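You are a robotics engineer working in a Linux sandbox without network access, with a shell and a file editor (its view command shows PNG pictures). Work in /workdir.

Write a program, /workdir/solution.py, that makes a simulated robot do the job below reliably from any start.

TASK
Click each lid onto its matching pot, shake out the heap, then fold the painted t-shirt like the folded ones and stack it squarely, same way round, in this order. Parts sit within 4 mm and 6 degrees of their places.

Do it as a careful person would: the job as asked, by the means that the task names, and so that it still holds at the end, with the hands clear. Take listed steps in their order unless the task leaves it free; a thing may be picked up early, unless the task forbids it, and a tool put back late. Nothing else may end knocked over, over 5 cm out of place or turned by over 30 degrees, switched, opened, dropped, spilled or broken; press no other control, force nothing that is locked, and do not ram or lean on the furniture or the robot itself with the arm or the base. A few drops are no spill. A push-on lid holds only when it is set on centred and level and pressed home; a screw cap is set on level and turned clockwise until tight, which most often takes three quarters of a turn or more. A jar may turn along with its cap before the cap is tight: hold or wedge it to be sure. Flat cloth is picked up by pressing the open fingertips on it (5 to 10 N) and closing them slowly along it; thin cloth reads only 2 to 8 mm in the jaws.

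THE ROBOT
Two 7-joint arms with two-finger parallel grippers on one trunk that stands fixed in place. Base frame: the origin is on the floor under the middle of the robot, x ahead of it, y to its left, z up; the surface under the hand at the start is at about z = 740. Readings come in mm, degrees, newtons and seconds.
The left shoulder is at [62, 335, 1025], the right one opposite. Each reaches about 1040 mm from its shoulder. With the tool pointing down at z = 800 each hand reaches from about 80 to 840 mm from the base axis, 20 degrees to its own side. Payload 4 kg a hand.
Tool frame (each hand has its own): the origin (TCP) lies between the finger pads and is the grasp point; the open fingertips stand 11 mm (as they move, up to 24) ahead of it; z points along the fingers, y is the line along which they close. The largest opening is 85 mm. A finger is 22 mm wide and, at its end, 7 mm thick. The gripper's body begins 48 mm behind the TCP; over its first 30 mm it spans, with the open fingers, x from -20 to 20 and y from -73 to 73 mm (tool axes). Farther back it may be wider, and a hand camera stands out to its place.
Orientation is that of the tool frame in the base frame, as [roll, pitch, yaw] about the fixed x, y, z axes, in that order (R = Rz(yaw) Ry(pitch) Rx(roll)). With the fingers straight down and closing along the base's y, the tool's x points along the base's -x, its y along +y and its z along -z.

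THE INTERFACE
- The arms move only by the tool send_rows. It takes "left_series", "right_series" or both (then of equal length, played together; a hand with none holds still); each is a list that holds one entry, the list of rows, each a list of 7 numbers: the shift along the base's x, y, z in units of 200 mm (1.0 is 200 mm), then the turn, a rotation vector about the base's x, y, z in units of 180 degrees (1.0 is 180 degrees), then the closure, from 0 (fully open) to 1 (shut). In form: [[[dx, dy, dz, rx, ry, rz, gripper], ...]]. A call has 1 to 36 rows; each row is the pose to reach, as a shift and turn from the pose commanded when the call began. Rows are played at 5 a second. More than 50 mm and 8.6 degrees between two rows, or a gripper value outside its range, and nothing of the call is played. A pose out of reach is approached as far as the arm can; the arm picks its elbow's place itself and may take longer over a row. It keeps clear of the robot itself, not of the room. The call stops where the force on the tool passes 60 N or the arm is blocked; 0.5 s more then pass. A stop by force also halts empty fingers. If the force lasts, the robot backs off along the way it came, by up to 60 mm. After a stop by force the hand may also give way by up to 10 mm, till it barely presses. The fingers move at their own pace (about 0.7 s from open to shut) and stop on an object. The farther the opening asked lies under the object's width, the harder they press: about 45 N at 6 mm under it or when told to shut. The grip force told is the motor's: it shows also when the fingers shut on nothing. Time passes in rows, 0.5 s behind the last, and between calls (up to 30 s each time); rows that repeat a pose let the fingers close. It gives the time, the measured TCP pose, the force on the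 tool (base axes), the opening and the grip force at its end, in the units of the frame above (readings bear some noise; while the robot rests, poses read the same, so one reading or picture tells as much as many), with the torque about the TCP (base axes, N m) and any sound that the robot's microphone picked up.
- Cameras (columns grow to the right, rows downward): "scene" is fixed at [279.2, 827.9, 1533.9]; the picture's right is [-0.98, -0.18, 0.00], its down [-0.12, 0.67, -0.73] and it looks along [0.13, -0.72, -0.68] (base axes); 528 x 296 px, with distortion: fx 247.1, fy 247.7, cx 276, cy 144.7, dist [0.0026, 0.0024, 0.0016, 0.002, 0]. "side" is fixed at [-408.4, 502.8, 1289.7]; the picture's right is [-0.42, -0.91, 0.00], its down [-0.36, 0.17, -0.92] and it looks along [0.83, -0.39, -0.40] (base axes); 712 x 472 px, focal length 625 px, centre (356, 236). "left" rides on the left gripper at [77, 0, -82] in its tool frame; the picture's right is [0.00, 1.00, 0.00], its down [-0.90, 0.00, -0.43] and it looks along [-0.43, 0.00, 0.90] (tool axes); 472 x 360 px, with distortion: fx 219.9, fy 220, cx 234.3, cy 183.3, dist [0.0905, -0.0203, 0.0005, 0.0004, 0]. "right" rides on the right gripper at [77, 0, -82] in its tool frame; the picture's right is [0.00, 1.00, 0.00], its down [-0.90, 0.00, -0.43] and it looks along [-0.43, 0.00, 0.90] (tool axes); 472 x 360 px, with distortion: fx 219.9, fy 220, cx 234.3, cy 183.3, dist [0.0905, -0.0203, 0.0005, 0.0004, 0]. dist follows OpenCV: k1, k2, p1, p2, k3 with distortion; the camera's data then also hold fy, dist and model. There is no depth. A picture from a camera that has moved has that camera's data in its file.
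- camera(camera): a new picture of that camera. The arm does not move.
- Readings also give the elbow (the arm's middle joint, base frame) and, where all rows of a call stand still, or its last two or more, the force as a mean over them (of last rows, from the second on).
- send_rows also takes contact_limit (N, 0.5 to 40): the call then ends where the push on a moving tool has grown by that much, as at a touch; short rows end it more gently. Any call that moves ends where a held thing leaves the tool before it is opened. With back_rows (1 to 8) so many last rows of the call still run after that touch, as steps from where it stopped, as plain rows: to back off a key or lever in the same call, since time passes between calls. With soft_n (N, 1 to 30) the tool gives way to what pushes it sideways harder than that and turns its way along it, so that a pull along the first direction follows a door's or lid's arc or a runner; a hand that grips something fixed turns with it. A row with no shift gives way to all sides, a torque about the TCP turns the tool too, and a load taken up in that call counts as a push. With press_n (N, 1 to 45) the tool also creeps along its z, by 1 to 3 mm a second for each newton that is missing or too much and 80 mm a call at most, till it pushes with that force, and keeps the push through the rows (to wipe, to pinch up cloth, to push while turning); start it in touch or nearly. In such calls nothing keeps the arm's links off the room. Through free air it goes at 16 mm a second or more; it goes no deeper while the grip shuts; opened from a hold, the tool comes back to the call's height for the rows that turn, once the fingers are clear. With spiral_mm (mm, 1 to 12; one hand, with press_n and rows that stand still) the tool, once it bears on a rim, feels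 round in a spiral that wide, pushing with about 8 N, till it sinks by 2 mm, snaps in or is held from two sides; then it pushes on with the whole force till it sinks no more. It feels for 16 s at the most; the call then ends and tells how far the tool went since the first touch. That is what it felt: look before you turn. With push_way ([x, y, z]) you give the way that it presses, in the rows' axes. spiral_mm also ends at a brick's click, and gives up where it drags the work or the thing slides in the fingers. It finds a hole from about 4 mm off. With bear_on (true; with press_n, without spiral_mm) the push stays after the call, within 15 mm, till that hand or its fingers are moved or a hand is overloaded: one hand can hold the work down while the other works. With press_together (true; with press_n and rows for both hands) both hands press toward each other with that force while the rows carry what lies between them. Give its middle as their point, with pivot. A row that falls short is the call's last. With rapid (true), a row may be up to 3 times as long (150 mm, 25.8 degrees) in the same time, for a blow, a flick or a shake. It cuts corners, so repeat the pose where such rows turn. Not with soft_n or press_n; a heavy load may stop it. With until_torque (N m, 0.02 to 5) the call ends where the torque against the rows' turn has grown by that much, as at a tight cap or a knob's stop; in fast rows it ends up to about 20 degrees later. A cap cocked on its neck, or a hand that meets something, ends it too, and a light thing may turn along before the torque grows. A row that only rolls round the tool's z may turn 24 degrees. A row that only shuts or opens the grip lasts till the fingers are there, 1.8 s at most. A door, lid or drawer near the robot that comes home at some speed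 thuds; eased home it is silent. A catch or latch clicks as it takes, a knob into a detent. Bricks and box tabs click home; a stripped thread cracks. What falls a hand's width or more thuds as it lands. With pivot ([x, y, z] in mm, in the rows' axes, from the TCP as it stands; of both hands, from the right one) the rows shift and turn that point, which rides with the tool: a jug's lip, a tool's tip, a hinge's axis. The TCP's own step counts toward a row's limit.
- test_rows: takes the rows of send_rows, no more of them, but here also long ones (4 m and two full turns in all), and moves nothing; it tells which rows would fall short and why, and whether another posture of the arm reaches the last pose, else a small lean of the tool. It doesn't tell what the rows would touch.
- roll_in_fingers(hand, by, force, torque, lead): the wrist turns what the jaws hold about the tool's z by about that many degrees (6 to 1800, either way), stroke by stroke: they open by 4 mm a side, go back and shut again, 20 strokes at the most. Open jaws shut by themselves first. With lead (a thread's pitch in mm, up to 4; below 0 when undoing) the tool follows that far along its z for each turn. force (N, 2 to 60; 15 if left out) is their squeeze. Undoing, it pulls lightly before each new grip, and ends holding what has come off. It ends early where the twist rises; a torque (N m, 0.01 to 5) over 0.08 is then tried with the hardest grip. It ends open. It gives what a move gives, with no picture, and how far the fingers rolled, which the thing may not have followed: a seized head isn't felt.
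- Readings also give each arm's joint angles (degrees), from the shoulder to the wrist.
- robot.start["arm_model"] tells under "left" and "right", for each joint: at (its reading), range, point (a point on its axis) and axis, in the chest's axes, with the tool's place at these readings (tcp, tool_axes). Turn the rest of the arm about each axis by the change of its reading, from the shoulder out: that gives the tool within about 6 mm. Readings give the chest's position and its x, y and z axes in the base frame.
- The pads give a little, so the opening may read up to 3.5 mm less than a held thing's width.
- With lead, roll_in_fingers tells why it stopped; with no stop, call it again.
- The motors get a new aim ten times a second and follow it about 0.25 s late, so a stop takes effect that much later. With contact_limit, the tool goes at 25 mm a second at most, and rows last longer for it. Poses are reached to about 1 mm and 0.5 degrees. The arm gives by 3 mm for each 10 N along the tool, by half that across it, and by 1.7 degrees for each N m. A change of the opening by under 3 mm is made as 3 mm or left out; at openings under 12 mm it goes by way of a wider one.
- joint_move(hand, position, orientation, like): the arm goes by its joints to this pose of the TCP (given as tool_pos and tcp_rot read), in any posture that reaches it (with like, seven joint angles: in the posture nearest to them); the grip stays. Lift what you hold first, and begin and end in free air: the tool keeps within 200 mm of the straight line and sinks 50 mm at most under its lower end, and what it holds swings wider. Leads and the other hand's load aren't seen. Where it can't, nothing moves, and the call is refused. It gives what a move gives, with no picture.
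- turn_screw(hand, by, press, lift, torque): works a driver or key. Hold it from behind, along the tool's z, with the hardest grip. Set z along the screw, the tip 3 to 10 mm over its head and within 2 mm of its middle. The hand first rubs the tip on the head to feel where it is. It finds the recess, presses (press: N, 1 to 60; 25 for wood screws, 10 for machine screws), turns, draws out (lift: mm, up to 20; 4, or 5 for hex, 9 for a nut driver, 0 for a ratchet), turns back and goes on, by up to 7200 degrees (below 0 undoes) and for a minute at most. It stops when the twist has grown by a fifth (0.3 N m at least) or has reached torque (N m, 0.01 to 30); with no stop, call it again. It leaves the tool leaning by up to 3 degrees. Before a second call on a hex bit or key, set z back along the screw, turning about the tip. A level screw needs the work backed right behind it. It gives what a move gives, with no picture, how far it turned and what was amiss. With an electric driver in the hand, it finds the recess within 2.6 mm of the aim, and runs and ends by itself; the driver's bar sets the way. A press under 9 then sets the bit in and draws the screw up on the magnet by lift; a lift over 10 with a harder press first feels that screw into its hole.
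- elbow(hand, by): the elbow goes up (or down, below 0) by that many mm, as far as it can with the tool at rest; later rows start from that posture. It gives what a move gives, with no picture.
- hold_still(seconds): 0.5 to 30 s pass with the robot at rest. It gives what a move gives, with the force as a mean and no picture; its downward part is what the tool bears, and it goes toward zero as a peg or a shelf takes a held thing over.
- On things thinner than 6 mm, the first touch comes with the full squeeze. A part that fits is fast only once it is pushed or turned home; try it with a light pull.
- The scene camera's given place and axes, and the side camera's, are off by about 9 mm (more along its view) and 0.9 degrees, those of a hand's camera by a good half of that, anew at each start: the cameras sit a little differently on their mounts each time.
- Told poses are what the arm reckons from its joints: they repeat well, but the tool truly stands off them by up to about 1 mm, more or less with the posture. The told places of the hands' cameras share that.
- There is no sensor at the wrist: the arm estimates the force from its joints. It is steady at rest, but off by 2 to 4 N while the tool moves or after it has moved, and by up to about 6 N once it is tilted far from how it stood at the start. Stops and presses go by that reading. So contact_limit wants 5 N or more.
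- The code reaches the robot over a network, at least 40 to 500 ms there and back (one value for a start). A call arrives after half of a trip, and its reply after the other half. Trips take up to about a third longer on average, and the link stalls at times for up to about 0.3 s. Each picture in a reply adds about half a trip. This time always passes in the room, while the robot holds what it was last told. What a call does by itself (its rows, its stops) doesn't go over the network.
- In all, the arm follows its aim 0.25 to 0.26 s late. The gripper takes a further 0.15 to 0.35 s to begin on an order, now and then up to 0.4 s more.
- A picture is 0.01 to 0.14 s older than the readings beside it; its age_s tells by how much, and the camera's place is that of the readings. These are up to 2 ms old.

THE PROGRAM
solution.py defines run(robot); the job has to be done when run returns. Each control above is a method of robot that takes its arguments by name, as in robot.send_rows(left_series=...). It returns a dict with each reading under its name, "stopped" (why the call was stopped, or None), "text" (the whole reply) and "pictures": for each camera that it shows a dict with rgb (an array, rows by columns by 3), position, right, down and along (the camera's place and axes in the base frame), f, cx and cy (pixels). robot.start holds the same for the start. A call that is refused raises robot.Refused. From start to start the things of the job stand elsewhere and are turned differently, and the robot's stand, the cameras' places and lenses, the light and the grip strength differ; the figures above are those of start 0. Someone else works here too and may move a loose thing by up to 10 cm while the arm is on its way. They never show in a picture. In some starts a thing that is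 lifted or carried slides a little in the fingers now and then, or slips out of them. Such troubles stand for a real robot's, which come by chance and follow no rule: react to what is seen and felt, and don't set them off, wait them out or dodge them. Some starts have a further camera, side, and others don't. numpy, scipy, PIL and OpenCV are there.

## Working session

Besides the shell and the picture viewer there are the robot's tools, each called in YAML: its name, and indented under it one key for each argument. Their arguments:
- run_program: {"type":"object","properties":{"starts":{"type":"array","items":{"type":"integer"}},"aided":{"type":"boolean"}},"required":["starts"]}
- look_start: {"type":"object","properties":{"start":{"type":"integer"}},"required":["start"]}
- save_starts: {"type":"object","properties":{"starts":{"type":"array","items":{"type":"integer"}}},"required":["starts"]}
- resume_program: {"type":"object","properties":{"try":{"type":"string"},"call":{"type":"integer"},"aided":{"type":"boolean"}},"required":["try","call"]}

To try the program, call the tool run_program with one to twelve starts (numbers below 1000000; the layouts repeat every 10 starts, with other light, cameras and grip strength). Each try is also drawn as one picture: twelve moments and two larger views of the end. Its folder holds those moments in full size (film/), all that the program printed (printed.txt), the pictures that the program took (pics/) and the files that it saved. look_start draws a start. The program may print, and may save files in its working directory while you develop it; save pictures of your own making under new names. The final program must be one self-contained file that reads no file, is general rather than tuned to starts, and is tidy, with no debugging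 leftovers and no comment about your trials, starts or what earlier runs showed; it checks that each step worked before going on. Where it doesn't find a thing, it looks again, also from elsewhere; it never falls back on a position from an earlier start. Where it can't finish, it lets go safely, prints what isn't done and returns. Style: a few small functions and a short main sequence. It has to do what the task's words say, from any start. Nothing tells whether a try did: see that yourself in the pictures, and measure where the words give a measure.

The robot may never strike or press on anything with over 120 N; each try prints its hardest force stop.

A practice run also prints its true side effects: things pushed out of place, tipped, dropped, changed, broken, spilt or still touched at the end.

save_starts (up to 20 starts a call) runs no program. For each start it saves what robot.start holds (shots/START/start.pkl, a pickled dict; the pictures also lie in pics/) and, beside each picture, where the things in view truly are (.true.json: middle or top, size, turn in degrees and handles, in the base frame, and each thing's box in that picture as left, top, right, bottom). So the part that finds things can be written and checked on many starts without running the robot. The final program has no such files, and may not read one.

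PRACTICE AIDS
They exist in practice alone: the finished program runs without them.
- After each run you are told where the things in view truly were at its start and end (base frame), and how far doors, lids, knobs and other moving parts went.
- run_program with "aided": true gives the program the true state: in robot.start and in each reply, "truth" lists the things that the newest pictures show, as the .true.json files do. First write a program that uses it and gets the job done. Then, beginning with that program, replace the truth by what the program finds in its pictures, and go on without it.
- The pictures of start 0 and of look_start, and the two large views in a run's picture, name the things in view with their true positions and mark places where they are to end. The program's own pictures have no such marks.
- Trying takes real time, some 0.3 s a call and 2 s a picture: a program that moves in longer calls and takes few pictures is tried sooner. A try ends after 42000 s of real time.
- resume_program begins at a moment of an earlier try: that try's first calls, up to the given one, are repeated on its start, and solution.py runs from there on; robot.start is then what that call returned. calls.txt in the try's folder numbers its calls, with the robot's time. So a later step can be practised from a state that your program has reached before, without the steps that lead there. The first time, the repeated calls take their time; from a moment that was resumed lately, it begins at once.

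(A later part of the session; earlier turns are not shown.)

```bash
cd /workdir && cat src/i_fold.py src/y_debug.py src/y_choice.py
```

```text
# ---------------------------------------------------------------- folding and stacking

FOLD_ROWS = np.arange(55, 411, 20)


class Packet:
    """A folded shirt: its frame, its size and the height of its top."""

    def __init__(self, arms, place, name="pile"):
        arms.travel({LEFT: PARKED[LEFT]})
        pictures = [look_down(arms, {RIGHT: (min(place[0] + 85, 700), y, 1230, 0)})[0] for y in (max(place[1] - 90, -400), place[1] + 160)]
        around = np.linalg.norm(WORKTOP.xy - place, axis=2) < 175
        prints = [TopView([picture], TABLE + 40).printed & around for picture in pictures]
        keep(None, around, [place], name)
        if min(map(area, prints)) < 300:
            raise Trouble("the pile is not to be seen")
        eyes = np.array([picture["position"] for picture in pictures])
        spots = np.array([WORKTOP.xy[largest(mask)].mean(0) for mask in prints])
        slopes = (eyes[:, :2] - spots) / (eyes[:, 2:] - TABLE - 40)
        self.top = TABLE + 40 + (spots[1] - spots[0])[1] / (slopes[0] - slopes[1])[1]
        views = [TopView([picture], self.top) for picture in pictures]
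        self.mask = largest(cv2.morphologyEx(np.uint8(views[0].things & views[1].things & around), cv2.MORPH_OPEN, disk(8)))
        middle, _, angle = cv2.minAreaRect(np.float32(outline_of(self.mask)))
        up = nearest_turn(angle, bearing(middle - WORKTOP.xy[views[0].printed & self.mask].mean(0)), 90)
        across, down = Frame(middle, up).local(outline_of(self.mask)).T
        self.width, self.length = np.ptp(across), np.ptp(down)
        note("packet", name, arms.readings["t"], np.round(middle), round(up, 1), round(self.width), round(self.length), round(self.top, 1))
        if name == "pile":
            self.width, self.length, self.top = 186, 226, 782
        self.frame = Frame(middle + self.length / 2 * heading(up), up)


def tuck(arms, grips, inward, flap):
    """Lift the cloth along a line and lay it back with the flap beyond that line underneath."""
    gap = grips[LEFT][6]
    pinch(arms, grips, inward)
    height, held = flap - gap / 2 + 8, {hand: arms.at(hand) for hand in HANDS}
    arms.move({hand: [but(p, by=(*(15 * inward), 25)), but(p, by=(*(1.15 * height * inward), height))] for hand, p in held.items()}, step=30)
    snap(arms)
    check_held(arms, HANDS)
    over = 4 + 6 * (VARIANT >> 2 & 1)
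    arms.move({hand: [arms.at(hand), but(p, by=(*(22 * inward), 22)), but(p, by=(*(-over * inward), 9))] for hand, p in held.items()}, step=[20, 20, 10])
    snap(arms)
    let_go(arms, HANDS, -inward)


def tuck_side(arms, frame, side, half):
    far, near = frame.place([(side * (half + 3), 52), (side * (half + 3), 414)])
    inward = -side * frame.across
    near_hand = LEFT if (near + 80 * inward)[1] > 0 else RIGHT
    grips = {hand: pinch_pose(hand, near, frame.bearing, 20) if hand == near_hand else pinch_pose(hand, far, frame.bearing) for hand in HANDS}
    tuck(arms, grips, inward, CUFF_TOP[0] - half)


def along_fold(arms, bench, frame, folded, half):
    """Measure the folded sides; returns the frame in which they lie at this distance from the middle line."""
    view, shirt = bench.look(arms)
    offsets = np.array([side * (half_widths(shirt, frame, side, FOLD_ROWS) - half) for side in folded])
    slope, shift = np.polyfit(FOLD_ROWS, offsets.mean(0), 1)
    top, bottom = ends_of(shirt, frame)
    ink = frame.local(WORKTOP.xy[view.printed & shirt])
    note("fold", arms.readings["t"], offsets.round().astype(int).tolist(), round(top), round(bottom), "print", np.percentile(ink, [1, 99], axis=0).round().tolist())
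    keep(view, shirt, frame.place([(0, 0), (half, 52), (-half, 52), (half, 414), (-half, 414)]), f"fold{len(folded)}")
    if np.abs(offsets).max() > 45:
        raise Trouble("a side of the shirt is not folded straight")
    return Frame(frame.place((shift, top)), frame.bearing + np.degrees(np.arctan(-slope)))


def cross_grips(frame, half, down, gap):
    """Pinches at both sides of the strip that close along its length."""
    return {hand: pinch_pose(hand, frame.place((SIDE[hand] * half, down)), frame.bearing + 90 * SIDE[hand], -24 * (hand == LEFT), gap=gap) for hand in HANDS}


def carried(held, frame, to, shift, rise):
    """The hands' poses if they stood to another frame as they stand to this one, but for a shift in it."""
    turn = to.bearing - frame.bearing
    return {hand: pose([*to.place(frame.local(p[:2]) + shift), p[2] + rise], p[3] + turn, turned(p[4:6], turn), 0) for hand, p in held.items()}


def follow(arms, stages, step):
    arms.move({hand: [stage[hand] for stage in stages] for hand in HANDS}, step=step)


def stack_hanging(arms, frame, pile, gap):
    line = pile.length + 10
    pinch(arms, cross_grips(frame, pile.width / 2 - 15, line, gap), frame.up, 9)
    held = {hand: but(arms.at(hand), by=(*(3 * SIDE[hand] * frame.across), 0)) for hand in HANDS}
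    rise, hangs = pile.top - TABLE + 12, line - gap / 2 - 10
    follow(arms, [carried(held, frame, frame, (0, 0), hangs + rise + 45)], 30)
    note("lifted", [arms.gap(h) for h in HANDS]); snap(arms)
    follow(arms, [carried(held, frame, pile.frame, (0, -1.15 * hangs), hangs + rise + 30)] * 4, 35)
    check_held(arms, HANDS)
    follow(arms, [carried(held, frame, pile.frame, (0, -1.15 * k * hangs), k * hangs + rise) for k in (0.95, 0.15, 0)], [15, 22, 12])
    snap(arms)
    let_go(arms, HANDS, -pile.frame.up, gap / 2 - 18)


def roll_half(arms, bench, frame, pile, line):
    tuck(arms, cross_grips(frame, pile.width / 2 - 18, 440 - 85, 44), frame.up, 85)
    view, shirt = bench.look(arms)
    top, bottom = ends_of(shirt, frame)
    note("hem tucked", round(top), round(bottom)); keep(view, shirt, [frame.origin], "hemtuck")
    frame = Frame(frame.place((0, top)), frame.bearing)
    pinch(arms, cross_grips(frame, pile.width / 2 - 15, line, 50), -frame.up, 9)
    held = {hand: arms.at(hand) for hand in HANDS}
    reach = bottom - top - line - 25
    follow(arms, [carried(held, frame, frame, (0, along), up) for along, up in ((15, 25), (0.6 * reach, 65), (reach + 20, 85))], 15)
    snap(arms)
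    span = 2 * (bottom - top - line) - 50
    follow(arms, [carried(held, frame, frame, (0, along), up) for along, up in ((span - 25, 50), (span + 5, 18))], 15)
    snap(arms)
    let_go(arms, HANDS, -frame.up, 5)
    return Packet(arms, frame.place((0, span + 50 + line / 2)), "halved")


def stack_by_collar(arms, packet, pile):
    frame = packet.frame
    pinch(arms, cross_grips(frame, pile.width / 2 - 22, 68, 85), -frame.up, 10)
    held = {hand: arms.at(hand) for hand in HANDS}
    rise, hangs = pile.top - TABLE + 3, pile.length - 110
    follow(arms, [carried(held, frame, frame, (0, 20), hangs + rise + 55)], 20)
    note("lifted", [arms.gap(h) for h in HANDS]); snap(arms)
    follow(arms, [carried(held, frame, pile.frame, (0, 1.1 * hangs), hangs + rise + 40)] * 4, 30)
    follow(arms, [carried(held, frame, pile.frame, (0, 1.1 * k * hangs), k * hangs + rise + 5) for k in (0.95, 0.15, 0)], [15, 18, 10])
    snap(arms)
    arms.play({hand: jaw_rows(but(arms.at(hand), gap=0), [0, 0, 0, *np.linspace(14, 85, 9)], -pile.frame.up) for hand in HANDS}, press_n=5, push_way=[0, 0, -1])
    snap(arms)
    arms.move({hand: but(arms.at(hand), by=(0, 0, 70)) for hand in HANDS})


def stack_dragging(arms, packet, pile):
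    frame = packet.frame
    corner = pile.frame.place([(95, 0), (-95, 0)])[:, 0].max()
    y = max(pile.frame.origin[1], -210)
    turn = np.clip(0.2 * (y - pile.frame.origin[1]), 0, 20) + min(pile.frame.bearing, 10)
    stage = Frame(np.array([corner + 25, y]) + packet.length * heading(turn), turn)
    press = pinch_pose(RIGHT, frame.place((0, 95)), frame.bearing, 18, z=TABLE + 12, gap=85)
    arms.travel({RIGHT: but(press, by=(0, 0, 50))})
    arms.move({RIGHT: but(press, by=(0, 0, 8))}, step=20)
    start, end = arms.at(RIGHT), carried({RIGHT: arms.at(RIGHT)}, frame, stage, (0, 0), 0)[RIGHT]
    end[6] = 85
    bend = but(start, x=end[0] - 30, y=0.7 * start[1] + 0.3 * end[1])
    arms.play({RIGHT: [start] * 4 + [*np.linspace(start, bend, 19)] + [*np.linspace(bend, end, 12)] + [end]}, press_n=8, push_way=[0, 0, -1])
    note("slid", (arms.at(RIGHT) - end).round(1), stage.place((0, packet.length / 2)).round(), round(turn), arms.readings["right_force"]); snap(arms)
    arms.move({RIGHT: but(arms.at(RIGHT), by=(0, 0, 70))})
    packet = Packet(arms, stage.place((0, packet.length / 2)), "slid")
    frame = packet.frame
    pinch(arms, cross_grips(frame, pile.width / 2 - 22, min(pile.length + 6, packet.length - 22), 36), (0, 0), 9)
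    held = {hand: arms.at(hand) for hand in HANDS}
    rise = pile.top - TABLE
    follow(arms, [carried(held, frame, frame, (0, 0), 30), carried(held, frame, frame, (0, 20), rise + 45), carried(held, frame, pile.frame, (0, -190), rise + 45)], 15)
    snap(arms)
    follow(arms, [carried(held, frame, pile.frame, (0, -60), rise + 40), carried(held, frame, pile.frame, (0, -18), rise + 14)], 15)
    snap(arms)
    let_go(arms, HANDS, -pile.frame.up)


def fold_and_stack(arms, bench, frame):
    pile = Packet(arms, bench.pile_place)
    half = pile.width / 2
    for folded in ([-1], [-1, 1]):
        tuck_side(arms, frame, folded[-1], half)
        frame = along_fold(arms, bench, frame, folded, half)
    if VARIANT & 3 < 2:
        stack_hanging(arms, frame, pile, (56, 85)[VARIANT & 1])
    elif VARIANT & 3 == 2:
        stack_dragging(arms, roll_half(arms, bench, frame, pile, pile.length + 32), pile)
    else:
        stack_by_collar(arms, roll_half(arms, bench, frame, pile, pile.length + 2), pile)
    Packet(arms, bench.pile_place, "final")


import pickle, time
_views, _last, VARIANT = [], [], 0
_picture = Arms.picture


def _recording(self, hand):
    _last.append(_picture(self, hand))
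    return _last[-1]


Arms.picture = _recording


def note(*things):
    with open("log.txt", "a") as f:
        print(*things, file=f)


def keep(view, shirt, marks, name=""):
    pics = _last[-2:]
    _views.append(dict(pics=[{k: v for k, v in p.items()} for p in pics], shirt=np.packbits(shirt), marks=np.array(marks), name=name))
    _last.clear()
    pickle.dump(_views, open("views.pkl", "wb"))


def snap(arms):
    arms.robot.camera(camera="side" if "side" in arms.robot.start["pictures"] else "scene")


CHOICE = {293.1: 2, 293.5: 6, 1042.1: 2, 1036.1: 6, 1021.7: 0, 958.7: 4, 1058.5: 1, 1192.5: 5, 1238.0: 3, 1379.3: 7, 868.1: 3, 1444.5: 7}
```

```bash
cd /workdir && cat src/c_pics.py src/d_discs.py src/e_lids.py
```

```text
# ---------------------------------------------------------------- pictures

def remounted(picture, mount):
    """The picture with its camera shifted (mm) and turned (degrees) in its own axes."""
    axes = np.array([picture["right"], picture["down"], picture["along"]])
    right, down, along = Rotation.from_rotvec(mount[3:], degrees=True).as_matrix().T @ axes
    return dict(picture, position=picture["position"] + mount[:3] @ axes, right=right, down=down, along=along)


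def project(picture, points):
    """The pixels of points in the base frame; far off the picture for what it cannot show."""
    offset = points - picture["position"]
    depth = np.maximum(offset @ picture["along"], 1e-3)
    x, y = offset @ picture["right"] / depth, offset @ picture["down"] / depth
    k1, k2, p1, p2, _ = picture["dist"]
    r2 = x * x + y * y
    grow = 1 + k1 * r2 + k2 * r2 * r2
    u = picture["f"] * (x * grow + 2 * p1 * x * y + p2 * (r2 + 2 * x * x)) + picture["cx"]
    v = picture["fy"] * (y * grow + p1 * (r2 + 2 * y * y) + 2 * p2 * x * y) + picture["cy"]
    return np.where((r2 < 2.5)[..., None], np.stack([u, v], -1), -1e4)


def rays_of(picture, pixels):
    """Unit vectors from the camera through these pixels."""
    lens = np.array([[picture["f"], 0, picture["cx"]], [0, picture["fy"], picture["cy"]], [0, 0, 1]])
    flat = cv2.undistortPoints(np.float64(pixels).reshape(-1, 1, 2), lens, np.array(picture["dist"]))[:, 0]
    rays = flat @ [picture["right"], picture["down"]] + picture["along"]
    return rays / np.linalg.norm(rays, axis=1, keepdims=True)


def sample(image, pixels):
    """The image's values at these pixels, NaN outside it."""
    pixels = pixels.astype(np.float32)
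    return cv2.remap(image, pixels[..., 0], pixels[..., 1], cv2.INTER_LINEAR, borderValue=[np.nan] * 3)


def without_fingers(picture, image):
    """The image with NaN where the camera's own gripper may stand in the way."""
    hidden = np.zeros(image.shape[:2], np.uint8)
    for side in (-1, 1):
        slide = (OPEN - picture["gap"]) / 2
        finger = np.array([[13, 39 - slide, tip_ahead(picture["gap"]) + 4], [-16, 39 - slide, tip_ahead(picture["gap"]) + 4],
                           [13, 56 - slide, tip_ahead(picture["gap"]) + 4], [-16, 39 - slide, -25], [16, 66 - slide, -15],
                           [22, 80 - slide / 2, -35], [22, 80, -62], [22, 20, -62], [-16, 20, -50]]) * [1, side, 1]
        offset = finger - CAMERA_IN_TOOL
        depth = offset @ [-0.43, 0, 0.90]
        pixels = np.column_stack([offset[:, 1], offset @ [-0.90, 0, -0.43]]) / depth[:, None]
        pixels = pixels * picture["f"] * 1.04 + [picture["cx"], picture["cy"]]
        cv2.fillConvexPoly(hidden, cv2.convexHull(pixels.astype(np.int32)), 1)
    hidden[-12:] = 1
    image = image.astype(np.float32)
    image[cv2.dilate(hidden, np.ones((23, 23), np.uint8)) > 0] = np.nan
    return image


class Plan:
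    """A top view of a part of the table, with rows along x and columns along y."""

    def __init__(self, low, high, step=2.0):
        self.low, self.step = np.array(low, float), step
        self.xy = np.dstack(np.mgrid[low[0]:high[0]:step, low[1]:high[1]:step])

    def of(self, picture, image, z):
        return sample(image, project(picture, np.dstack([self.xy, np.full(self.xy.shape[:2], z)])))

    def place(self, cells):
        return self.low + self.step * np.asarray(cells, float)

    def best(self, values):
        return self.place(np.unravel_index(np.argmax(values), values.shape))

    def at(self, values, places):
        cells = (np.asarray(places) - self.low) / self.step
        return ndimage.map_coordinates(values, np.moveaxis(cells, -1, 0), order=1, mode="nearest")


def mean_of_views(maps):
    """The mean over the views that show each cell, and the number of these views."""
    count = np.isfinite(maps).sum(0)
    return (np.nansum(maps, 0) / np.maximum(count, 1)).astype(np.float32), count


# ---------------------------------------------------------------- finding lids and pots

PAINTS = {"red": (1.0, -1.0, 0.0, -0.09), "yellow": (0.0, 1.0, -1.0, -0.10), "blue": (-1.0, 0.0, 1.0, 0.08)}
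LID_RADIUS, LID_HEIGHT, PAINT_RADIUS = 19.2, 12.0, 14.0
CIRCLE = heading(np.arange(0, 360, 10.0)).T


class Disc:
    """The top of a lid or the paint in a pot's mouth; a tool along its axis has its lean."""

    def __init__(self, colour, is_lid, centre, lean=(0, 0)):
        self.colour, self.is_lid, self.centre, self.lean = colour, is_lid, np.array(centre, float), np.array(lean, float)

    def rim(self, centre, lean, swell=0.0):
        radius = (LID_RADIUS if self.is_lid else PAINT_RADIUS) + swell
        return centre + radius * CIRCLE @ (tilt(lean).as_matrix().T)[:2]


def paint_mask(picture, colour):
    rgb = cv2.GaussianBlur(picture["rgb"].astype(np.float32), (0, 0), 0.6)
    share = rgb / (rgb.sum(2, keepdims=True) + 25)
    strength = {name: share @ np.float32(w[:3]) + w[3] for name, w in PAINTS.items()}
    strength["red"] -= np.maximum(strength["yellow"], 0)
    return cv2.morphologyEx(np.uint8(strength[colour] > 0.12), cv2.MORPH_OPEN, np.ones((3, 3)))


def round_patches(picture, colour):
    """For each round patch of this colour: the camera's place, the ray to it and the angle it spans."""
    for contour in cv2.findContours(paint_mask(picture, colour), cv2.RETR_EXTERNAL, cv2.CHAIN_APPROX_NONE)[0]:
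        sides = cv2.minAreaRect(contour)[1]
        if min(sides) > max(6, 0.45 * max(sides)) and cv2.contourArea(contour) > 0.7 * np.prod(sides):
            rays = rays_of(picture, contour)
            middle = unit(rays.mean(0))
            yield picture["position"], middle, 2 * np.arccos((rays @ middle).min())


def spot_disc(pictures, colour, is_lid, other=None):
    """Where the views agree on a round patch of this colour, size and height, or None."""
    radius, heights = (LID_RADIUS, np.arange(6, 16, 3)) if is_lid else (PAINT_RADIUS, np.arange(38, 62, 3))
    patches = [patch for picture in pictures for patch in round_patches(picture, colour) if patch[1][2] < -0.3]
    if other:
        patches = [patch for patch in patches if np.linalg.norm(np.cross(other.centre - patch[0], patch[1])) > 20]
    if not patches:
        return None
    places = np.array([eye + ray * (TABLE + h - eye[2]) / ray[2] for eye, ray, _ in patches for h in heights])
    score = 0
    for eye, ray, span in patches:
        miss = np.linalg.norm(np.cross(places - eye, ray), axis=1)
        size = span * np.linalg.norm(places - eye, axis=1) / (2 * radius)
        score += np.exp(-(miss / 14) ** 2 - ((size - 1) / 0.18) ** 2)
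    if score.max() > 0.5 * min(2, len(pictures)):
        return Disc(colour, is_lid, places[np.argmax(score)] + [0, 0, is_lid * LID_HEIGHT / 2])


def disc_outline(picture, disc):
    """Pixels on the first sharp edge round the disc's middle, or None where this view shows no such face."""
    rgb, expected = without_fingers(picture, picture["rgb"]), project(picture, disc.rim(disc.centre, disc.lean))
    middle, size = expected.mean(0), np.ptp(expected, axis=0).max() / 2
    if expected.min() < -50:
        return None
    steps = np.arange(0, 1.7 * size + 3, 0.25)
    for _ in range(3):
        rays = sample(rgb, middle + CIRCLE[:, None] * steps[:, None])
        slope = np.linalg.norm(ndimage.gaussian_filter1d(rays, 2.5, axis=1, order=1), axis=2)
        slope = np.nan_to_num(slope, nan=-1.0)
        sharp = slope > np.maximum(0.35 * np.median(slope.max(1)), 1.0)
        peaks = sharp[:, 1:-1] & (slope[:, 1:-1] >= slope[:, :-2]) & (slope[:, 1:-1] > slope[:, 2:]) & (slope[:, 2:] > 0)
        edge = (middle + CIRCLE * steps[np.argmax(peaks, 1) + 1, None])[peaks.any(1)]
        if len(edge) < 28:
            return None
        middle = edge.mean(0)
    shape = expected - expected.mean(0)
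    misfit = ((edge - middle) @ CIRCLE.T - (shape @ CIRCLE.T).max(0)).max(1)
    return edge if np.percentile(np.abs(misfit), 80) < 0.2 * size else None


def outline_error(picture, rim, edge):
    """How many pixels each edge point lies outside the picture of the rim."""
    return (edge @ CIRCLE.T - (project(picture, rim) @ CIRCLE.T).max(0)).max(1)


def fit_discs(pictures, loose, in_set, calibrate=False):
    """Fit the discs to their outlines; those in the set share one axis. Returns the mounts' corrections, or None."""
    discs = loose + in_set
    seen = [(p, i, edge) for p in pictures for i, d in enumerate(discs) if (edge := disc_outline(p, d)) is not None]
    if any(sum(i == k for _, i, _ in seen) < 2 for k in range(len(discs))):
        return None
    groups = [min(i, len(loose)) for i in range(len(discs))]
    start = [np.ravel([d.centre for d in discs]), np.zeros(2 * max(groups) + 2), np.zeros(2), np.zeros(12 * calibrate)]
    cuts = np.cumsum([len(part) for part in start[:-1]])

    def unpack(x):
        centres, leans, swell, mounts = np.split(x, cuts)
        return centres.reshape(-1, 3), leans.reshape(-1, 2), swell, dict(zip(HANDS, mounts.reshape(-1, 6)))

    def errors(x):
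        centres, leans, swell, mounts = unpack(x)
        rims = [d.rim(c, leans[g], swell[int(d.is_lid)]) for d, c, g in zip(discs, centres, groups)]
        cameras = {id(p): remounted(p, mounts[p["hand"]]) if mounts else p for p in pictures}
        terms = [outline_error(cameras[id(p)], rims[i], edge) for p, i, edge in seen]
        pots = np.array([c for d, c in zip(discs, centres) if not d.is_lid]).reshape(-1, 3)
        terms.append(3 * np.diff(pots @ pointing(leans[-1])))
        terms += [mount * np.repeat([0.1, 1.0], 3) for mount in mounts.values()]
        return np.concatenate(terms + [swell, 0.02 * leans.ravel()])

    start = np.concatenate(start)
    fit = least_squares(errors, start, bounds=(start - 30, start + 30), loss="soft_l1", f_scale=0.4, ftol=1e-4, max_nfev=40)
    centres, leans, _, mounts = unpack(fit.x)
    for disc, centre, group in zip(discs, centres, groups):
        lies_flat = disc.is_lid and centre[2] < TABLE + 30 and np.hypot(*leans[group]) < 6
        disc.centre, disc.lean = centre, leans[group] * (not lies_flat)
    return mounts


# ---------------------------------------------------------------- capping the pots

PARKED = {LEFT: pose([380, 600, 1120], 0, (10, 10)), RIGHT: pose([420, -300, 1120], 0, (10, 0))}
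AROUND = ((-80, (-10, -25)), (0, (-20, 0)), (80, (-10, 25)), (130, (-10, 0)))
SEAT_HEIGHT, LID_GAP, LID_GRIP = 6.0, 56.0, 28.0


def find_paints(arms):
    """The middle of the coloured discs, searched for from several places."""
    for target in ((470, 450), (700, 450), (470, 150), (750, 100)):
        picture = arms.look(LEFT, np.array([*target, TABLE]), 450)
        discs = [spot_disc([picture], colour, is_lid) for colour in PAINTS for is_lid in (True, False)]
        places = [disc.centre for disc in discs if disc]
        if len(places) >= 3:
            return picture, (np.min(places, 0) + np.max(places, 0)) / 2
    raise Trouble("the paint set is not to be seen")


def survey_paints(arms):
    """Find lids and pots from all round, and from them how the hands' cameras sit on their mounts."""
    first, middle = find_paints(arms)
    pictures = [first] + [arms.look(LEFT, middle, 300, yaw, lean) for yaw, lean in AROUND]
    arms.travel({LEFT: PARKED[LEFT]})
    pictures += [arms.look(RIGHT, middle, 400, yaw, lean) for yaw, lean in ((10, (10, 35)), (80, (5, 35)))]
    arms.travel({RIGHT: PARKED[RIGHT]})
    lids = {colour: spot_disc(pictures, colour, True) for colour in PAINTS}
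    pots = {colour: spot_disc(pictures, colour, False, lids[colour]) for colour in PAINTS}
    if not all([*lids.values(), *pots.values()]):
        raise Trouble("a lid or a pot is not to be seen")
    for _ in range(2):
        mounts = fit_discs(pictures, [*lids.values()], [*pots.values()], calibrate=True)
        if mounts is None:
            raise Trouble("a lid or a pot is not seen from two sides")
        pictures = [remounted(picture, mounts[picture["hand"]]) for picture in pictures]
        arms.mounts = {hand: arms.mounts[hand] + mounts[hand] for hand in HANDS}
    return lids, pots


def tool_over(disc, hold, height, gap):
    """The pose whose fingertips, shut on a lid, hold the lid's top at this height over the disc."""
    rotation = tilt(disc.lean) * hold
    slant = np.arccos(-hold.apply([0, 0, 1.0])[2].round(6))
    middle = disc.centre - (height - LID_HEIGHT / 2) * pointing(disc.lean)
    return pose_of(middle - rotation.apply([0, 0, tip_ahead(2 * LID_RADIUS) - 3.5 + 9 * np.sin(slant)]), rotation, gap)


def best_hold(lid, pot, others):
    """How to turn the hand on the lid so that it reaches both places and has room for its fingers."""
    def cost(yaw, pitch):
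        hold = Rotation.from_euler("yxz", [pitch, 180, yaw], degrees=True)
        ends = [tool_over(lid, hold, 0, LID_GAP), tool_over(pot, hold, SEAT_HEIGHT, LID_GAP)]
        across = heading(yaw + 90)
        room = min(np.linalg.norm(lid.centre[:2] + side * across - other.centre[:2]) for side in (-45, 45) for other in others)
        return (abs(pitch) + 0.03 * abs(yaw) + 0.4 * abs(across @ lid.lean) + max(0, 60 - room)
                + 3 * sum(abs(overreach(LEFT, end[:3], end[4:6])) for end in ends))

    yaw, pitch = min(((yaw, pitch) for yaw in range(-110, 111, 10) for pitch in range(-30, 31, 5)), key=lambda c: cost(*c))
    return Rotation.from_euler("yxz", [pitch, 180, yaw], degrees=True)


def close_views(arms, place):
    return [arms.look(LEFT, place, 220, yaw, lean, TABLE + 160) for yaw, lean in ((-60, (-12, -20)), (0, (-25, 0)), (60, (-12, 20)))]


def locate(arms, old):
    """Measure a lid or a pot anew from close by; if it has gone, search round its old place."""
    place = old.centre
    for attempt in range(4):
        pictures = close_views(arms, place)
        if attempt:
            pictures += [arms.look(LEFT, place, 380, yaw, lean) for yaw, lean in AROUND[:3]]
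        stayed = sum(still_there(picture, old, 4.0) for picture in pictures) >= 2
        disc = Disc(old.colour, old.is_lid, old.centre, old.lean) if stayed else spot_disc(pictures, old.colour, old.is_lid)
        if disc and np.linalg.norm(disc.centre - place) > 45:
            place = disc.centre
        elif disc and fit_discs(pictures, [disc], []) is not None:
            note("located", disc.colour, disc.is_lid, attempt, stayed, disc.centre.round(1), (disc.centre - old.centre).round(1), disc.lean.round(1), old.lean.round(1))
            return disc
    raise Trouble(f"the {old.colour} {'lid' if old.is_lid else 'pot'} is not to be found")


def still_there(picture, disc, within=2.5):
    eye, body = picture["position"], disc.centre + disc.is_lid * LID_HEIGHT / 2 * pointing(disc.lean)
    misses = [np.linalg.norm(np.cross(body - eye, ray)) for _, ray, _ in round_patches(picture, disc.colour)]
    edge = disc_outline(picture, disc)
    if edge is not None:
        misses.append(np.linalg.norm(np.cross(disc.centre - eye, unit(rays_of(picture, edge).mean(0)))))
    if within < 3: note("still", disc.colour, disc.is_lid, np.round(misses, 1))
    return min(misses, default=np.inf) < within


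def hover_over(arms, disc, hover):
    """Go to the pose `hover(disc)` and see that the disc still lies there; returns it as last measured."""
    moved = True
    for _ in range(4):
        arms.travel({LEFT: hover(disc)}, TABLE + 140)
        if not moved or still_there(arms.picture(LEFT), disc):
            return disc
        old, disc = disc, locate(arms, disc)
        moved = np.linalg.norm(disc.centre - old.centre) > 2.5
    raise Trouble(f"the {disc.colour} things do not lie still")


def pick_lid(arms, lid, pot, others):
    """Take the lid by its side; returns how the hand is turned on it."""
    lid = hover_over(arms, lid, lambda d: tool_over(d, best_hold(d, pot, others), 50, LID_GAP))
    hold = best_hold(lid, pot, others)
    down = tool_over(lid, hold, 0, LID_GAP)
    arms.move({LEFT: [tool_over(lid, hold, 12, LID_GAP), down, down, but(down, gap=LID_GRIP)]}, step=[20, 6, 6, 6])
    note("grasp", hold.as_euler("yxz", degrees=True).round(), arms.gap(LEFT), arms.readings["left_force"], arms.readings["left_gripper_force"])
    arms.move({LEFT: tool_over(lid, hold, 40, LID_GRIP)}, step=20)
    return hold


def check_lid_held(arms):
    if abs(arms.gap(LEFT) - 2 * LID_RADIUS) > 3.5:
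        raise Trouble("the lid is not in the fingers")


def put_lid(arms, pot, hold):
    """Set the lid on the pot, centred and level, and let go of it."""
    def beside(disc):
        return but(tool_over(disc, hold, 50, LID_GRIP), by=hold.apply([-45.0, 0, 0]) * [1, 1, 0])

    check_lid_held(arms)
    pot = hover_over(arms, pot, beside)
    arms.move({LEFT: [tool_over(pot, hold, 40, LID_GRIP)] + [tool_over(pot, hold, 19, LID_GRIP)] * 2}, step=15)
    check_lid_held(arms)
    arms.play({LEFT: [arms.at(LEFT)] * 7}, press_n=10, push_way=pointing(pot.lean).tolist())
    note("set", np.round(arms.at(LEFT)[:3] - tool_over(pot, hold, 0, LID_GRIP)[:3], 1), arms.readings["left_force"], arms.heard)
    arms.move({LEFT: [but(arms.at(LEFT), gap=LID_GAP)] * 2 + [tool_over(pot, hold, 50, LID_GAP)]}, step=25)
    return pot


def press_lid(arms, lid):
    """Press on the lid's middle with the shut fingertips, harder and harder, until it snaps."""
    axis, yaw = pointing(lid.lean), arms.at(LEFT)[3]
    lean = reachable_lean(LEFT, lid.centre + [0, 0, tip_ahead(0)], lid.lean)
    above, near = (pose(lid.centre - clear * axis - tip_ahead(0) * pointing(lean), yaw, lean, 0) for clear in (40, 5))
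    arms.travel({LEFT: above}, TABLE + 120)
    arms.move({LEFT: [above, near]}, step=15)
    for force in (18, 30, 45):
        if not snapped(arms):
            arms.play({LEFT: [arms.at(LEFT)] * 8}, press_n=force, push_way=axis.tolist())
            note("press", force, np.round(arms.at(LEFT)[:3] - near[:3], 1), arms.readings["left_force"], arms.heard)
    for _ in range(2):
        if not snapped(arms) and np.linalg.norm(arms.readings["left_force"]) < 53:
            arms.play({LEFT: [but(arms.at(LEFT), by=2.0 * axis)] * 3})
            note("deeper", np.round(arms.at(LEFT)[:3] - near[:3], 1), arms.readings["left_force"], arms.heard)
    arms.move({LEFT: above}, step=15)
    arms.move({LEFT: but(above, gap=OPEN, by=(0, 0, 30))})


def snapped(arms):
    return any("snap" in sound or "click" in sound for sound in arms.heard)


def sits_on(lid, pot):
    offset, axis = lid.centre - pot.centre, pointing(pot.lean)
    note("sits", offset.round(1), (lid.lean - pot.lean).round(1))
    return np.linalg.norm(np.cross(offset, axis)) < 4 and 0 < -offset @ axis < 14 and np.hypot(*lid.lean - pot.lean) < 12


def cap_pot(arms, lid, pot, others):
    """Returns the lid as it sits on the pot."""
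    pot, lid = locate(arms, pot), locate(arms, lid)
    for _ in range(4):
        arms.heard.clear()
        try:
            pot = put_lid(arms, pot, pick_lid(arms, lid, pot, others + [pot]))
        except Trouble as trouble:
            note("trouble", trouble)
            arms.move({LEFT: but(arms.at(LEFT), gap=OPEN)})
            lid = locate(arms, lid)
            continue
        lid = locate(arms, Disc(lid.colour, True, pot.centre - SEAT_HEIGHT * pointing(pot.lean), pot.lean))
        if sits_on(lid, pot) and not snapped(arms):
            press_lid(arms, lid)
            lid = locate(arms, lid)
        if sits_on(lid, pot) and snapped(arms):
            return lid
    raise Trouble(f"the {lid.colour} lid does not click on")


def cap_pots(arms, lids, pots):
    for colour in PAINTS:
        others = [discs[other] for discs in (lids, pots) for other in PAINTS if other != colour]
        lids[colour] = cap_pot(arms, lids[colour], pots[colour], others)
    arms.travel({LEFT: PARKED[LEFT]})
```

```bash
cd /workdir && cat v2.py sn.py dry_fold.py dry_cloth.py; cat runs/014_start41/log.txt | cut -c1-330 | tail -40; ls runs/014_start41 runs/014_start41/pics | head -120
```

```text
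# usage: v2.py RUN starts names -> named views
import sys
from v import *
def enh(im): 
    g=im.astype(np.float32); hi=np.percentile(g[g.sum(2)>0],99); return np.clip((g/hi-0.3)/0.7*255,0,255).astype(np.uint8)
if __name__=='__main__':
  ims=[];lab=[]; names=sys.argv[3].split(','); res=float(sys.argv[5]) if len(sys.argv)>5 else 1.0
  for s in sys.argv[2].split(','):
    d=f'runs/{sys.argv[1]}_start{s}'; V=pickle.load(open(d+'/views.pkl','rb'))
    for n in names:
        k=[v for v in V if v['name']==n]
        if not k: ims.append(np.zeros((10,10,3),np.uint8)); lab.append(''); continue
        v=k[-1]
        if n in('pile','final','halved','slid'):
            c=v['marks'][0]; P=Plan(c-165,c+165,res); im=enh(topim(v['pics'][:1],P,{'pile':782,'final':800}.get(n,760),mode='near'))
        else:
            mid=v['marks'][0][1]; P=Plan((310,mid-248),(806,mid+248),1.5*res); im=enh(topim(v['pics'],P,mode='near'))
        ims.append(im[::-1,::-1]); lab.append(f'{s}:{n}')
  save('a.png',tile(ims,int(sys.argv[4]),lab))
# usage: sn.py rundir from to [cols] [box] : side snapshots cropped
import sys
from tools import *
exec(open('src/a_head.py').read()+open('src/c_pics.py').read())
ims=[];lab=[]
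for d in sys.argv[1].split(','):
    d='runs/'+d
    fs=sorted([f for f in glob.glob(d+'/pics/*.png') if 'side' in f or 'scene' in f],key=lambda f:int(os.path.basename(f).split('_')[0]))[2:]
    for f in fs[int(sys.argv[2]):(int(sys.argv[3]) or None)]:
        p=loadpic(f); p.setdefault('dist',[0]*5); p.setdefault('fy',p['f'])
        box=eval(sys.argv[5]) if len(sys.argv)>5 else ((300,850),(-450,280),(740,1080))
        q=project(p,np.array([[x,y,z] for x in box[0] for y in box[1] for z in box[2]])); a=np.maximum(q.min(0),0).astype(int); b=q.max(0).astype(int)
        im=p['rgb'][a[1]:b[1],a[0]:b[0]]; k=1500/int(sys.argv[4])/im.shape[1]; ims.append(cv2.resize(im,None,fx=k,fy=k,interpolation=cv2.INTER_CUBIC)); lab.append(d[-2:]+':'+os.path.basename(f)[:3])
save('a.png',tile(ims,int(sys.argv[4]),lab))
import sys, importlib.util, numpy as np, types
from fake import Fake
sp=importlib.util.spec_from_file_location('s','solution.py'); m=importlib.util.module_from_spec(sp); sp.loader.exec_module(m)
m.note=lambda *a:None; m.keep=m.note; m.snap=m.note
m.Arms.gap=lambda s,h:max(3,s.grip[h]) if hasattr(s,'mounts') else 85
for n in sys.argv[1:]:
    f=Fake(int(n)); P=[t for t in f.start['truth'] if t['name']=='folded t-shirt']; P=P[0] if P else dict(centre=[449,-346,771],yaw=-72)
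    m.VARIANT=m.CHOICE[round(f.start["left_tool_pos"][0] + f.start["pictures"]["scene"]["position"][0], 1)]
    print('==',n,m.VARIANT,np.round(P['centre']),P['yaw'])
    mid=np.clip(P["centre"][1]+310,0,80)
    class Packet:
        def __init__(s,arms,place,name='pile'):
            arms.travel({m.LEFT:m.PARKED[m.LEFT]}); m.look_down(arms,{m.RIGHT:(min(place[0]+85,700),place[1]+160,1230,0)})
            up=m.nearest_turn(P['yaw']+90,0,180) if name=='pile' else 0 if name=='halved' else 15; s.width,s.length,s.top=186,226 if name=='pile' else 250,782; s.frame=m.Frame(place+s.length/2*m.heading(up),up); print('  ',name,f.n,np.round(place))
    m.Packet=Packet
    def look(arms): m.look_down(arms,{m.LEFT:(500,mid+160),m.RIGHT:(540,mid-160,1280,0)}); return None,None
    bench=types.SimpleNamespace(pile_place=np.array(P['centre'][:2]),look=look,middle=mid)
    m.along_fold=lambda a,b,fr,*x:(look(a),fr)[1]; m.ends_of=lambda *a:(0,355)
    arms=m.Arms(f); arms.unwind(m.LEFT,m.PARKED[m.LEFT]); arms.unwind(m.RIGHT,m.PARKED[m.RIGHT])
    try: m.fold_and_stack(arms,bench,m.Frame((780,mid),0))
    except m.Trouble as t: print('TROUBLE',f.n,t)
    print('t',f.r['t'])
import sys, importlib.util, pickle, numpy as np, cv2, os, time
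from fake import Fake
from scipy.spatial.transform import Rotation as Rot
sp=importlib.util.spec_from_file_location('s','solution.py'); m=importlib.util.module_from_spec(sp); sp.loader.exec_module(m)
half=np.array([m.NECK,m.COLLAR,m.COLLAR_BASE,m.SHOULDER_POINT,m.CUFF_TOP,m.CUFF_BOTTOM,m.UNDERARM,m.HEM_CORNER],float); FULL=np.vstack([half,half[::-1]*[-1,1]])
fh=np.array([m.NECK,m.COLLAR,m.COLLAR_BASE,(94,31),(94,435)],float)
PRINT=np.array([[-61,215],[61,215],[61,260],[-61,260]])
class F(Fake):
    def setup(s):
        T=s.start['truth']; s.pile=[t for t in T if t['name']=='folded t-shirt']; s.pile=s.pile[0] if s.pile else dict(centre=[449,-346,771],yaw=-72)
        t=[t for t in T if t['name']=='painted t-shirt'][0]; c=np.array(t['centre'][:2]); s.state=[(np.array([t['own_corners'][2][:2],c+[-60,50],c+[0,110],c+[100,40],c+[0,-70]]),None)]
    def camera(s,camera):
        if camera in('side','scene'): return
        p=dict(s.start['pictures'][camera]); R=Rot.from_euler('xyz',s.r[camera+'_tcp_rot'],degrees=True)
        p.update(position=np.array(s.r[camera+'_tool_pos'])+R.apply([77,0,-82]),right=R.apply([0,1,0]),down=R.apply([-.902,0,-.431]),along=R.apply([-.431,0,.902]))
        rays=m.rays_of(p,np.dstack(np.meshgrid(np.arange(472),np.arange(360)))).reshape(360,472,3); e=p['position']
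        def hit(z): return np.where(rays[...,2:]<-0.02,e[:2]+rays[...,:2]*(z-e[2])/rays[...,2:],1e5)
        wall=[-582,-630,-585,-630,-630,-630,-632,-680,-520,-682][s.layout]; h=hit(740)
        im=np.zeros((360,472,3),np.uint8)+np.uint8([150,150,145]); im[(h[...,0]>min(305,s.pile['centre'][0]-180))&(h[...,0]<1020)&(h[...,1]>wall)&(h[...,1]<800)]=[190,160,125]
        def poly(P,z,col):
            M=np.zeros((2000,1200),np.uint8); cv2.fillPoly(M,[(P+[0,1000]).astype(np.int32)],1); h=np.float32(hit(z)+[0,1000])
            im[cv2.remap(M,h[...,0],h[...,1],cv2.INTER_NEAREST)>0]=col
        P,Q=s.state[0]; poly(P,743,(190,185,175))
        if Q is not None: poly(Q,743,(40,120,40))
        Fr=m.Frame(s.pile['centre'][:2],s.pile['yaw']+90)
        for z in (742,755,770,782): poly(Fr.place([[-94,-114],[94,-114],[94,114],[-94,114]]),z,(190,185,175))
        poly(Fr.place(PRINT*[1,.3]+[0,25]),782,(40,120,40))
        p['rgb']=im; return {'pictures':{camera:p}}
def script(f,mid,kind):
    fl=m.Frame((920,mid),3); N=m.Frame((785,mid),2)
    trail=(np.array([[730,-250],[650,0],[690,150],[800,100],[800,0]]),None); cuffs=fl.place(FULL[[4,5,6,7,8,9,10,11]])
    diag=(np.array([[780,240],[780,-200],[590,-60],[500,120],[600,200]])+[0,mid-20],None)
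    one=np.vstack([half,fh[::-1]*[-1,1]]); two=np.vstack([fh,fh[::-1]*[-1,1]])
    pre={0:[trail],1:[trail,diag],2:[trail,(cuffs,None),(trail[0]*[1,-1],None)]}[kind]
    return pre+[(cuffs,fl.place(PRINT)),(N.place(FULL),N.place(PRINT)),(N.place(FULL),N.place(PRINT)),(N.place(one),N.place(PRINT)),(N.place(two),N.place(PRINT))]
if __name__=='__main__':
  for n in sys.argv[1:]:
    f=F(int(n)); f.layout=int(n)%10; f.setup(); T={t['name']:t for t in f.start['truth']}
    m.survey_paints=lambda a:({c:m.Disc(c,1,T['fabric paint set']['centre']) for c in m.PAINTS},{}); m.cap_pots=lambda *a:None
    def note(*a):
        if a[0]=='bench': f.state+=script(f,a[1],int(os.environ.get('K',0)))
        if a[0] in('bench','view','pinch','packet','fold','flat?') and os.environ.get('V'): print('  ',f.n,str(a).replace('np.float64','')[:200])
    m.note=note; m.CHOICE={}
    m.keep=lambda *a: len(f.state)>1 and f.state.pop(0)
    m.Arms.gap=lambda s,h:max(3,s.grip[h]) if hasattr(s,'mounts') else 85
    t0=time.time(); print('== start',n); m.run(f); print('t',f.r['t'],'cpu',time.time()-t0)
laid 171.0 [2.7, 4.1]
elbow left -86 [434.0, 198.1, 1167.0] [781.0, 239.0, 845.0, 12.0, 7.0, -1.0, 36.0] [-162.9, -69.6, -127.7, 34.0, -49.8, 81.7, -2.5]
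elbow right 24 [431.0, -239.9, 1202.2] [781.0, -198.0, 843.0, -12.0, 8.0, 1.0, 36.0] [14.4, 64.8, 15.8, 35.7, -15.3, 72.8, -16.9]
flat? 9.3 [828. 117.] 5 336.0 17
view 177.8 hem 1.5 (array([941.,  27.]), 1) 1975.0 102943.75
elbow left -97 [27.0, 243.0, 1435.0] [465.0, 180.0, 1182.0, 0.0, 25.0, -0.0, 85.0] [-76.1, -11.8, -85.3, 85.6, -7.4, 70.5, -10.8]
elbow right 21 [183.0, -253.0, 1419.9] [463.0, -141.0, 1199.0, -0.0, 0.0, -0.0, 85.0] [34.2, 19.8, 16.0, 54.3, -5.5, 106.4, -20.9]
pinch 187.9 ('left', [526.0, 144.0, 763.0, 1.0, 0.0, 0.0, 36.0], [-0.1, -1.5, 4.3], 2.7, [0.6, -2.6, 7.4]) ('right', [535.0, -109.0, 763.0, 1.0, 0.0, 0.0, 36.0], [1.6, 1.7, 3.2], 3.2, [0.0, 0.2, 5.9]) None
shaken 194.2 [2.7, 3.2]
laid 200.0 [2.7, 3.2]
elbow left -163 [139.1, 95.0, 1364.8] [365.0, 146.0, 843.0, -2.0, -0.0, -0.0, 36.0] [-112.2, -35.3, -122.6, 118.8, -40.9, 48.3, 15.9]
raised [176.1, 180.1, 1400.9] 205.5
elbow right 29 [195.9, -198.0, 1400.9] [364.0, -105.0, 844.0, -2.0, -0.0, 0.0, 36.0] [45.8, 26.5, 13.1, 116.3, -9.7, 38.3, -28.1]
flat? 2.8 [779.  15.] 2 443.0 -2
view 207.7 hem 2.5 (array([771.,  19.]), -1) 4781.25 140043.75
elbow left -25 [50.9, 312.0, 1444.9] [465.0, 180.0, 1184.0, 0.0, 25.0, 0.0, 85.0] [-117.5, -1.1, -141.3, 85.6, 9.9, 71.0, -25.4]
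elbow right 25 [182.0, -249.0, 1419.1] [463.0, -140.0, 1198.0, -0.0, -0.0, -0.0, 85.0] [35.9, 20.1, 18.9, 54.4, -6.6, 106.5, -20.0]
elbow right 29 [151.0, -320.8, 1435.2] [454.0, -400.0, 1148.0, -0.0, -0.0, 0.0, 85.0] [9.5, 12.2, 26.2, 74.9, -5.3, 94.2, 15.7]
packet pile 219.3 [ 446. -346.] 18.9 181 217 778.0
elbow left -89 [146.2, 289.1, 1434.9] [380.0, 600.0, 1119.0, 0.0, 10.0, 10.0, 85.0] [-162.8, -12.1, -106.4, 89.3, -14.9, 73.4, 57.0]
elbow right 18 [156.0, -280.1, 1430.9] [455.0, -186.0, 1148.0, 0.0, -0.0, 0.0, 85.0] [30.6, 14.7, 15.3, 70.9, -3.9, 94.9, -15.9]
pinch 230.1 ('left', [363.0, -68.0, 765.0, -2.0, 20.0, -1.0, 36.0], [-0.6, 16.6, 2.7], 4.8, [1.3, -3.4, 5.8]) ('right', [727.0, -79.0, 763.0, -2.0, 4.0, -0.0, 36.0], [2.0, 19.1, 3.2], 3.6, [1.3, -2.1, 5.2]) None
elbow left -79 [97.9, 80.1, 1361.9] [362.0, -75.0, 845.0, -2.0, 20.0, -1.0, 36.0] [-102.7, -36.4, -155.1, 103.5, 3.3, 31.4, -59.1]
elbow right 22 [408.1, -175.9, 1204.0] [728.0, -82.0, 844.0, -2.0, 5.0, 0.0, 36.0] [24.6, 64.5, 14.3, 35.8, -12.0, 76.3, -18.6]
fold 241.1 [[-12, -10, -13, -13, -14, -15, -15, -13, -14, -15, -15, -16, -19, -19, -20, -18, -16, -11]] 3 447 print [[-55.0, 215.0], [52.0, 268.0]]
elbow left -26 [49.1, 312.0, 1445.0] [465.0, 180.0, 1183.0, 0.0, 25.0, -0.0, 85.0] [-107.2, -1.2, -130.6, 85.9, 9.2, 70.3, -25.0]
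elbow right 21 [181.9, -253.9, 1419.9] [463.0, -140.0, 1198.0, 0.0, 0.0, 0.0, 85.0] [34.1, 19.7, 15.9, 54.7, -5.8, 105.9, -20.4]
pinch 250.8 ('left', [364.0, 106.0, 765.0, -1.0, 20.0, -0.0, 36.0], [-0.6, -18.2, 2.9], 3.6, [0.4, -2.1, 4.7]) ('right', [724.0, 101.0, 765.0, -1.0, 24.0, -0.0, 36.0], [1.4, -16.2, 3.5], 3.6, [0.0, 0.8, 6.1]) None
elbow left -85 [104.0, 159.1, 1406.8] [364.0, 109.0, 846.0, -1.0, 20.0, -1.0, 36.0] [-110.0, -24.2, -145.3, 131.3, -6.6, 12.3, -32.1]
elbow right 28 [343.2, -66.9, 1190.9] [727.0, 106.0, 847.0, -1.0, 25.0, 0.0, 36.0] [43.7, 66.4, 17.7, 36.5, -1.0, 58.4, -39.7]
fold 262.0 [[6, 5, 3, 2, 4, 4, 4, 1, 1, 1, 0, 0, 0, 0, 4, 4, 6, 8], [5, 5, 4, 6, 6, 3, 3, 3, 3, 5, 5, 7, 6, 6, 8, 8, 8, 8]] 0 443 print [[-30.0, 207.0], [75.0, 262.0]]
elbow left -30 [48.0, 308.0, 1444.9] [465.0, 180.0, 1183.0, 0.0, 25.0, -0.0, 85.0] [-96.8, -2.0, -119.5, 85.7, 8.2, 70.3, -24.4]
elbow right 17 [182.0, -258.0, 1420.9] [463.0, -140.0, 1198.0, 0.0, 0.0, 0.0, 85.0] [32.8, 19.5, 13.1, 55.0, -4.4, 105.5, -21.6]
pinch 272.3 ('left', [542.0, 86.0, 753.0, 89.0, -0.0, -24.0, 85.0], [42.7, 4.1, 16.9], 8.3, [-2.7, -1.4, 8.7]) ('right', [539.0, -66.0, 750.0, -91.0, -0.0, -0.0, 85.0], [43.0, 1.7, 17.1], 8.8, [-2.4, -0.2, 9.4]) None
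lifted [8.0, 8.3]
elbow left -133 [45.1, 5.9, 1293.0] [304.0, -307.0, 893.0, 109.0, 8.0, -23.0, 36.0] [-90.1, -49.7, -133.5, 76.7, -52.3, 48.7, -141.3]
raised [118.0, 44.9, 1330.0] 288.2
elbow right 79 [196.0, -307.0, 1421.9] [356.0, -459.0, 890.0, -71.0, 0.0, 1.0, 36.0] [12.8, 18.5, 47.1, 123.6, -20.4, 45.4, -23.1]
elbow right 28 [151.0, -321.0, 1435.0] [454.0, -400.0, 1148.0, -0.0, -0.0, 0.0, 85.0] [9.1, 12.2, 25.7, 74.8, -5.2, 94.3, 15.5]
packet final 298.2 [ 438. -345.] 20.2 200 227 809.3
runs/014_start41:
cal.pkl
calls.txt
film
film.png
log.txt
pics
printed.txt
solution.py
views.pkl

runs/014_start41/pics:
000_left.json
000_left.png
000_right.json
000_right.png
000_scene.json
000_scene.png
000_side.json
000_side.png
007_left.json
007_left.png
011_left.json
011_left.png
016_left.json
016_left.png
021_left.json
021_left.png
026_left.json
026_left.png
031_right.json
031_right.png
036_right.json
036_right.png
043_right.json
043_right.png
048_left.json
048_left.png
050_right.json
050_right.png
055_left.json
055_left.png
057_right.json
057_right.png
063_right.json
063_right.png
070_side.json
070_side.png
075_side.json
075_side.png
078_side.json
078_side.png
081_left.json
081_left.png
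086_side.json
086_side.png
092_side.json
092_side.png
094_side.json
094_side.png
099_left.json
099_left.png
101_right.json
101_right.png
107_side.json
107_side.png
112_side.json
112_side.png
115_side.json
115_side.png
119_left.json
119_left.png
122_right.json
122_right.png
126_side.json
126_side.png
130_side.json
130_side.png
132_side.json
132_side.png
138_left.json
138_left.png
140_right.json
140_right.png
145_right.json
145_right.png
148_right.json
148_right.png
153_side.json
153_side.png
155_side.json
155_side.png
157_side.json
157_side.png
162_left.json
162_left.png
164_right.json
164_right.png
168_side.json
168_side.png
170_side.json
170_side.png
173_side.json
173_side.png
177_left.json
177_left.png
179_right.json
179_right.png
184_side.json
184_side.png
186_side.json
186_side.png
189_side.json
189_side.png
196_right.json
196_right.png
199_right.json
199_right.png
```

```bash
cd /workdir && python v2.py 014 41,48 fold2,pile,final 3 0.7; cat runs/014_start41/printed.txt; cat runs/014_start48/printed.txt; cat v.py tools.py | head -80
```

```text
# usage: v.py RUNPREFIX viewindex(s) [starts] -> top views
import sys
from tools import *
exec(open('src/a_head.py').read()+open('src/c_pics.py').read()+open('src/f_cloth_view.py').read())
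def topim(pics,plan,z=TABLE+3,mode='mean'):
    maps=np.array([plan.of(p,without_fingers(p,p['rgb']),z) for p in pics])
    if mode=='mean':
        im,c=mean_of_views(maps)
    else:
        # nearest camera
        d=np.array([np.linalg.norm(plan.xy-p['position'][:2],axis=2) for p in pics]); d[~np.isfinite(maps[...,0])]=1e9
        im=np.nan_to_num(np.take_along_axis(maps,np.argmin(d,0)[None,...,None],0)[0])
    return np.clip(im,0,255).astype(np.uint8)
if __name__=='__main__':
    pre=sys.argv[1]; idx=[int(k) for k in sys.argv[2].split(',')]
    ds=sorted(glob.glob(f'runs/{pre}_start*'))
    if len(sys.argv)>3 and sys.argv[3]!='all': ds=[d for d in ds if d.split('start')[1] in sys.argv[3].split(',')]
    res=float(sys.argv[4]) if len(sys.argv)>4 else 1.6
    cols=int(sys.argv[5]) if len(sys.argv)>5 else 4
    box=eval(sys.argv[6]) if len(sys.argv)>6 else ((280,-320),(920,400))
    P=Plan(*box,res)
    ims=[];lab=[]
    for d in ds:
        if not os.path.exists(d+'/views.pkl'): continue
        V=pickle.load(open(d+'/views.pkl','rb'))
        for i in idx:
            if i>=len(V): continue
            v=V[i]; im=topim(v['pics'],P,mode='near')
            g=im.astype(np.float32); im=np.clip((g-60)*1.35,0,255).astype(np.uint8)
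            for m in np.reshape(v['marks'],(-1,2)):
                q=((m-P.low)/P.step).round().astype(int); cv2.circle(im,(q[1],q[0]),3,(255,0,0),-1)
            ims.append(im[::-1,::-1]); lab.append(d.split('start')[1]+':'+str(i))
    save('a.png',tile(ims,cols,lab))
import pickle, json, numpy as np, cv2, glob, os
def load(s): return pickle.load(open(f'/workdir/shots/{s}/start.pkl','rb'))
def truth(s):
    out={}
    f=f'/workdir/shots/{s}/pics/000_scene.true.json'
    return json.load(open(f))['things']
def save(name,im): cv2.imwrite('/workdir/tmp/'+name, im[...,::-1] if im.ndim==3 else im)
def tile(ims,cols,labels=None):
    h=max(i.shape[0] for i in ims); w=max(i.shape[1] for i in ims)
    rows=(len(ims)+cols-1)//cols
    o=np.zeros((rows*h,cols*w,3),np.uint8)
    for k,i in enumerate(ims):
        if i.ndim==2: i=np.dstack([i]*3)
        i=np.ascontiguousarray(i).copy()
        if labels: cv2.putText(i,str(labels[k]),(4,16),0,0.55,(255,0,255),2)
        o[k//cols*h:k//cols*h+i.shape[0],k%cols*w:k%cols*w+i.shape[1]]=i
    return o
from base import *
def loadpic(f):
    p=json.load(open(f[:-4]+'.json')); p={k:(np.array(v) if isinstance(v,list) else v) for k,v in p.items()}
    p['rgb']=cv2.imread(f)[...,::-1].copy(); return p
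def grid(im,x0,x1,y0,y1,res,step=100):
    im=np.ascontiguousarray(im).copy()
    for x in range(int(np.ceil(x0/step))*step,int(x1),step):
        r=int((x1-x)/res); cv2.line(im,(0,r),(8,r),(0,0,255),1); cv2.putText(im,str(x),(9,r+4),0,0.35,(0,0,255),1)
        for y in range(int(np.ceil(y0/step))*step,int(y1),step): cv2.drawMarker(im,(int((y1-y)/res),r),(0,0,255),0,4)
    for y in range(int(np.ceil(y0/step))*step,int(y1),step):
        c=int((y1-y)/res); cv2.putText(im,str(y),(c-12,im.shape[0]-4),0,0.35,(0,0,255),1)
    return im
```

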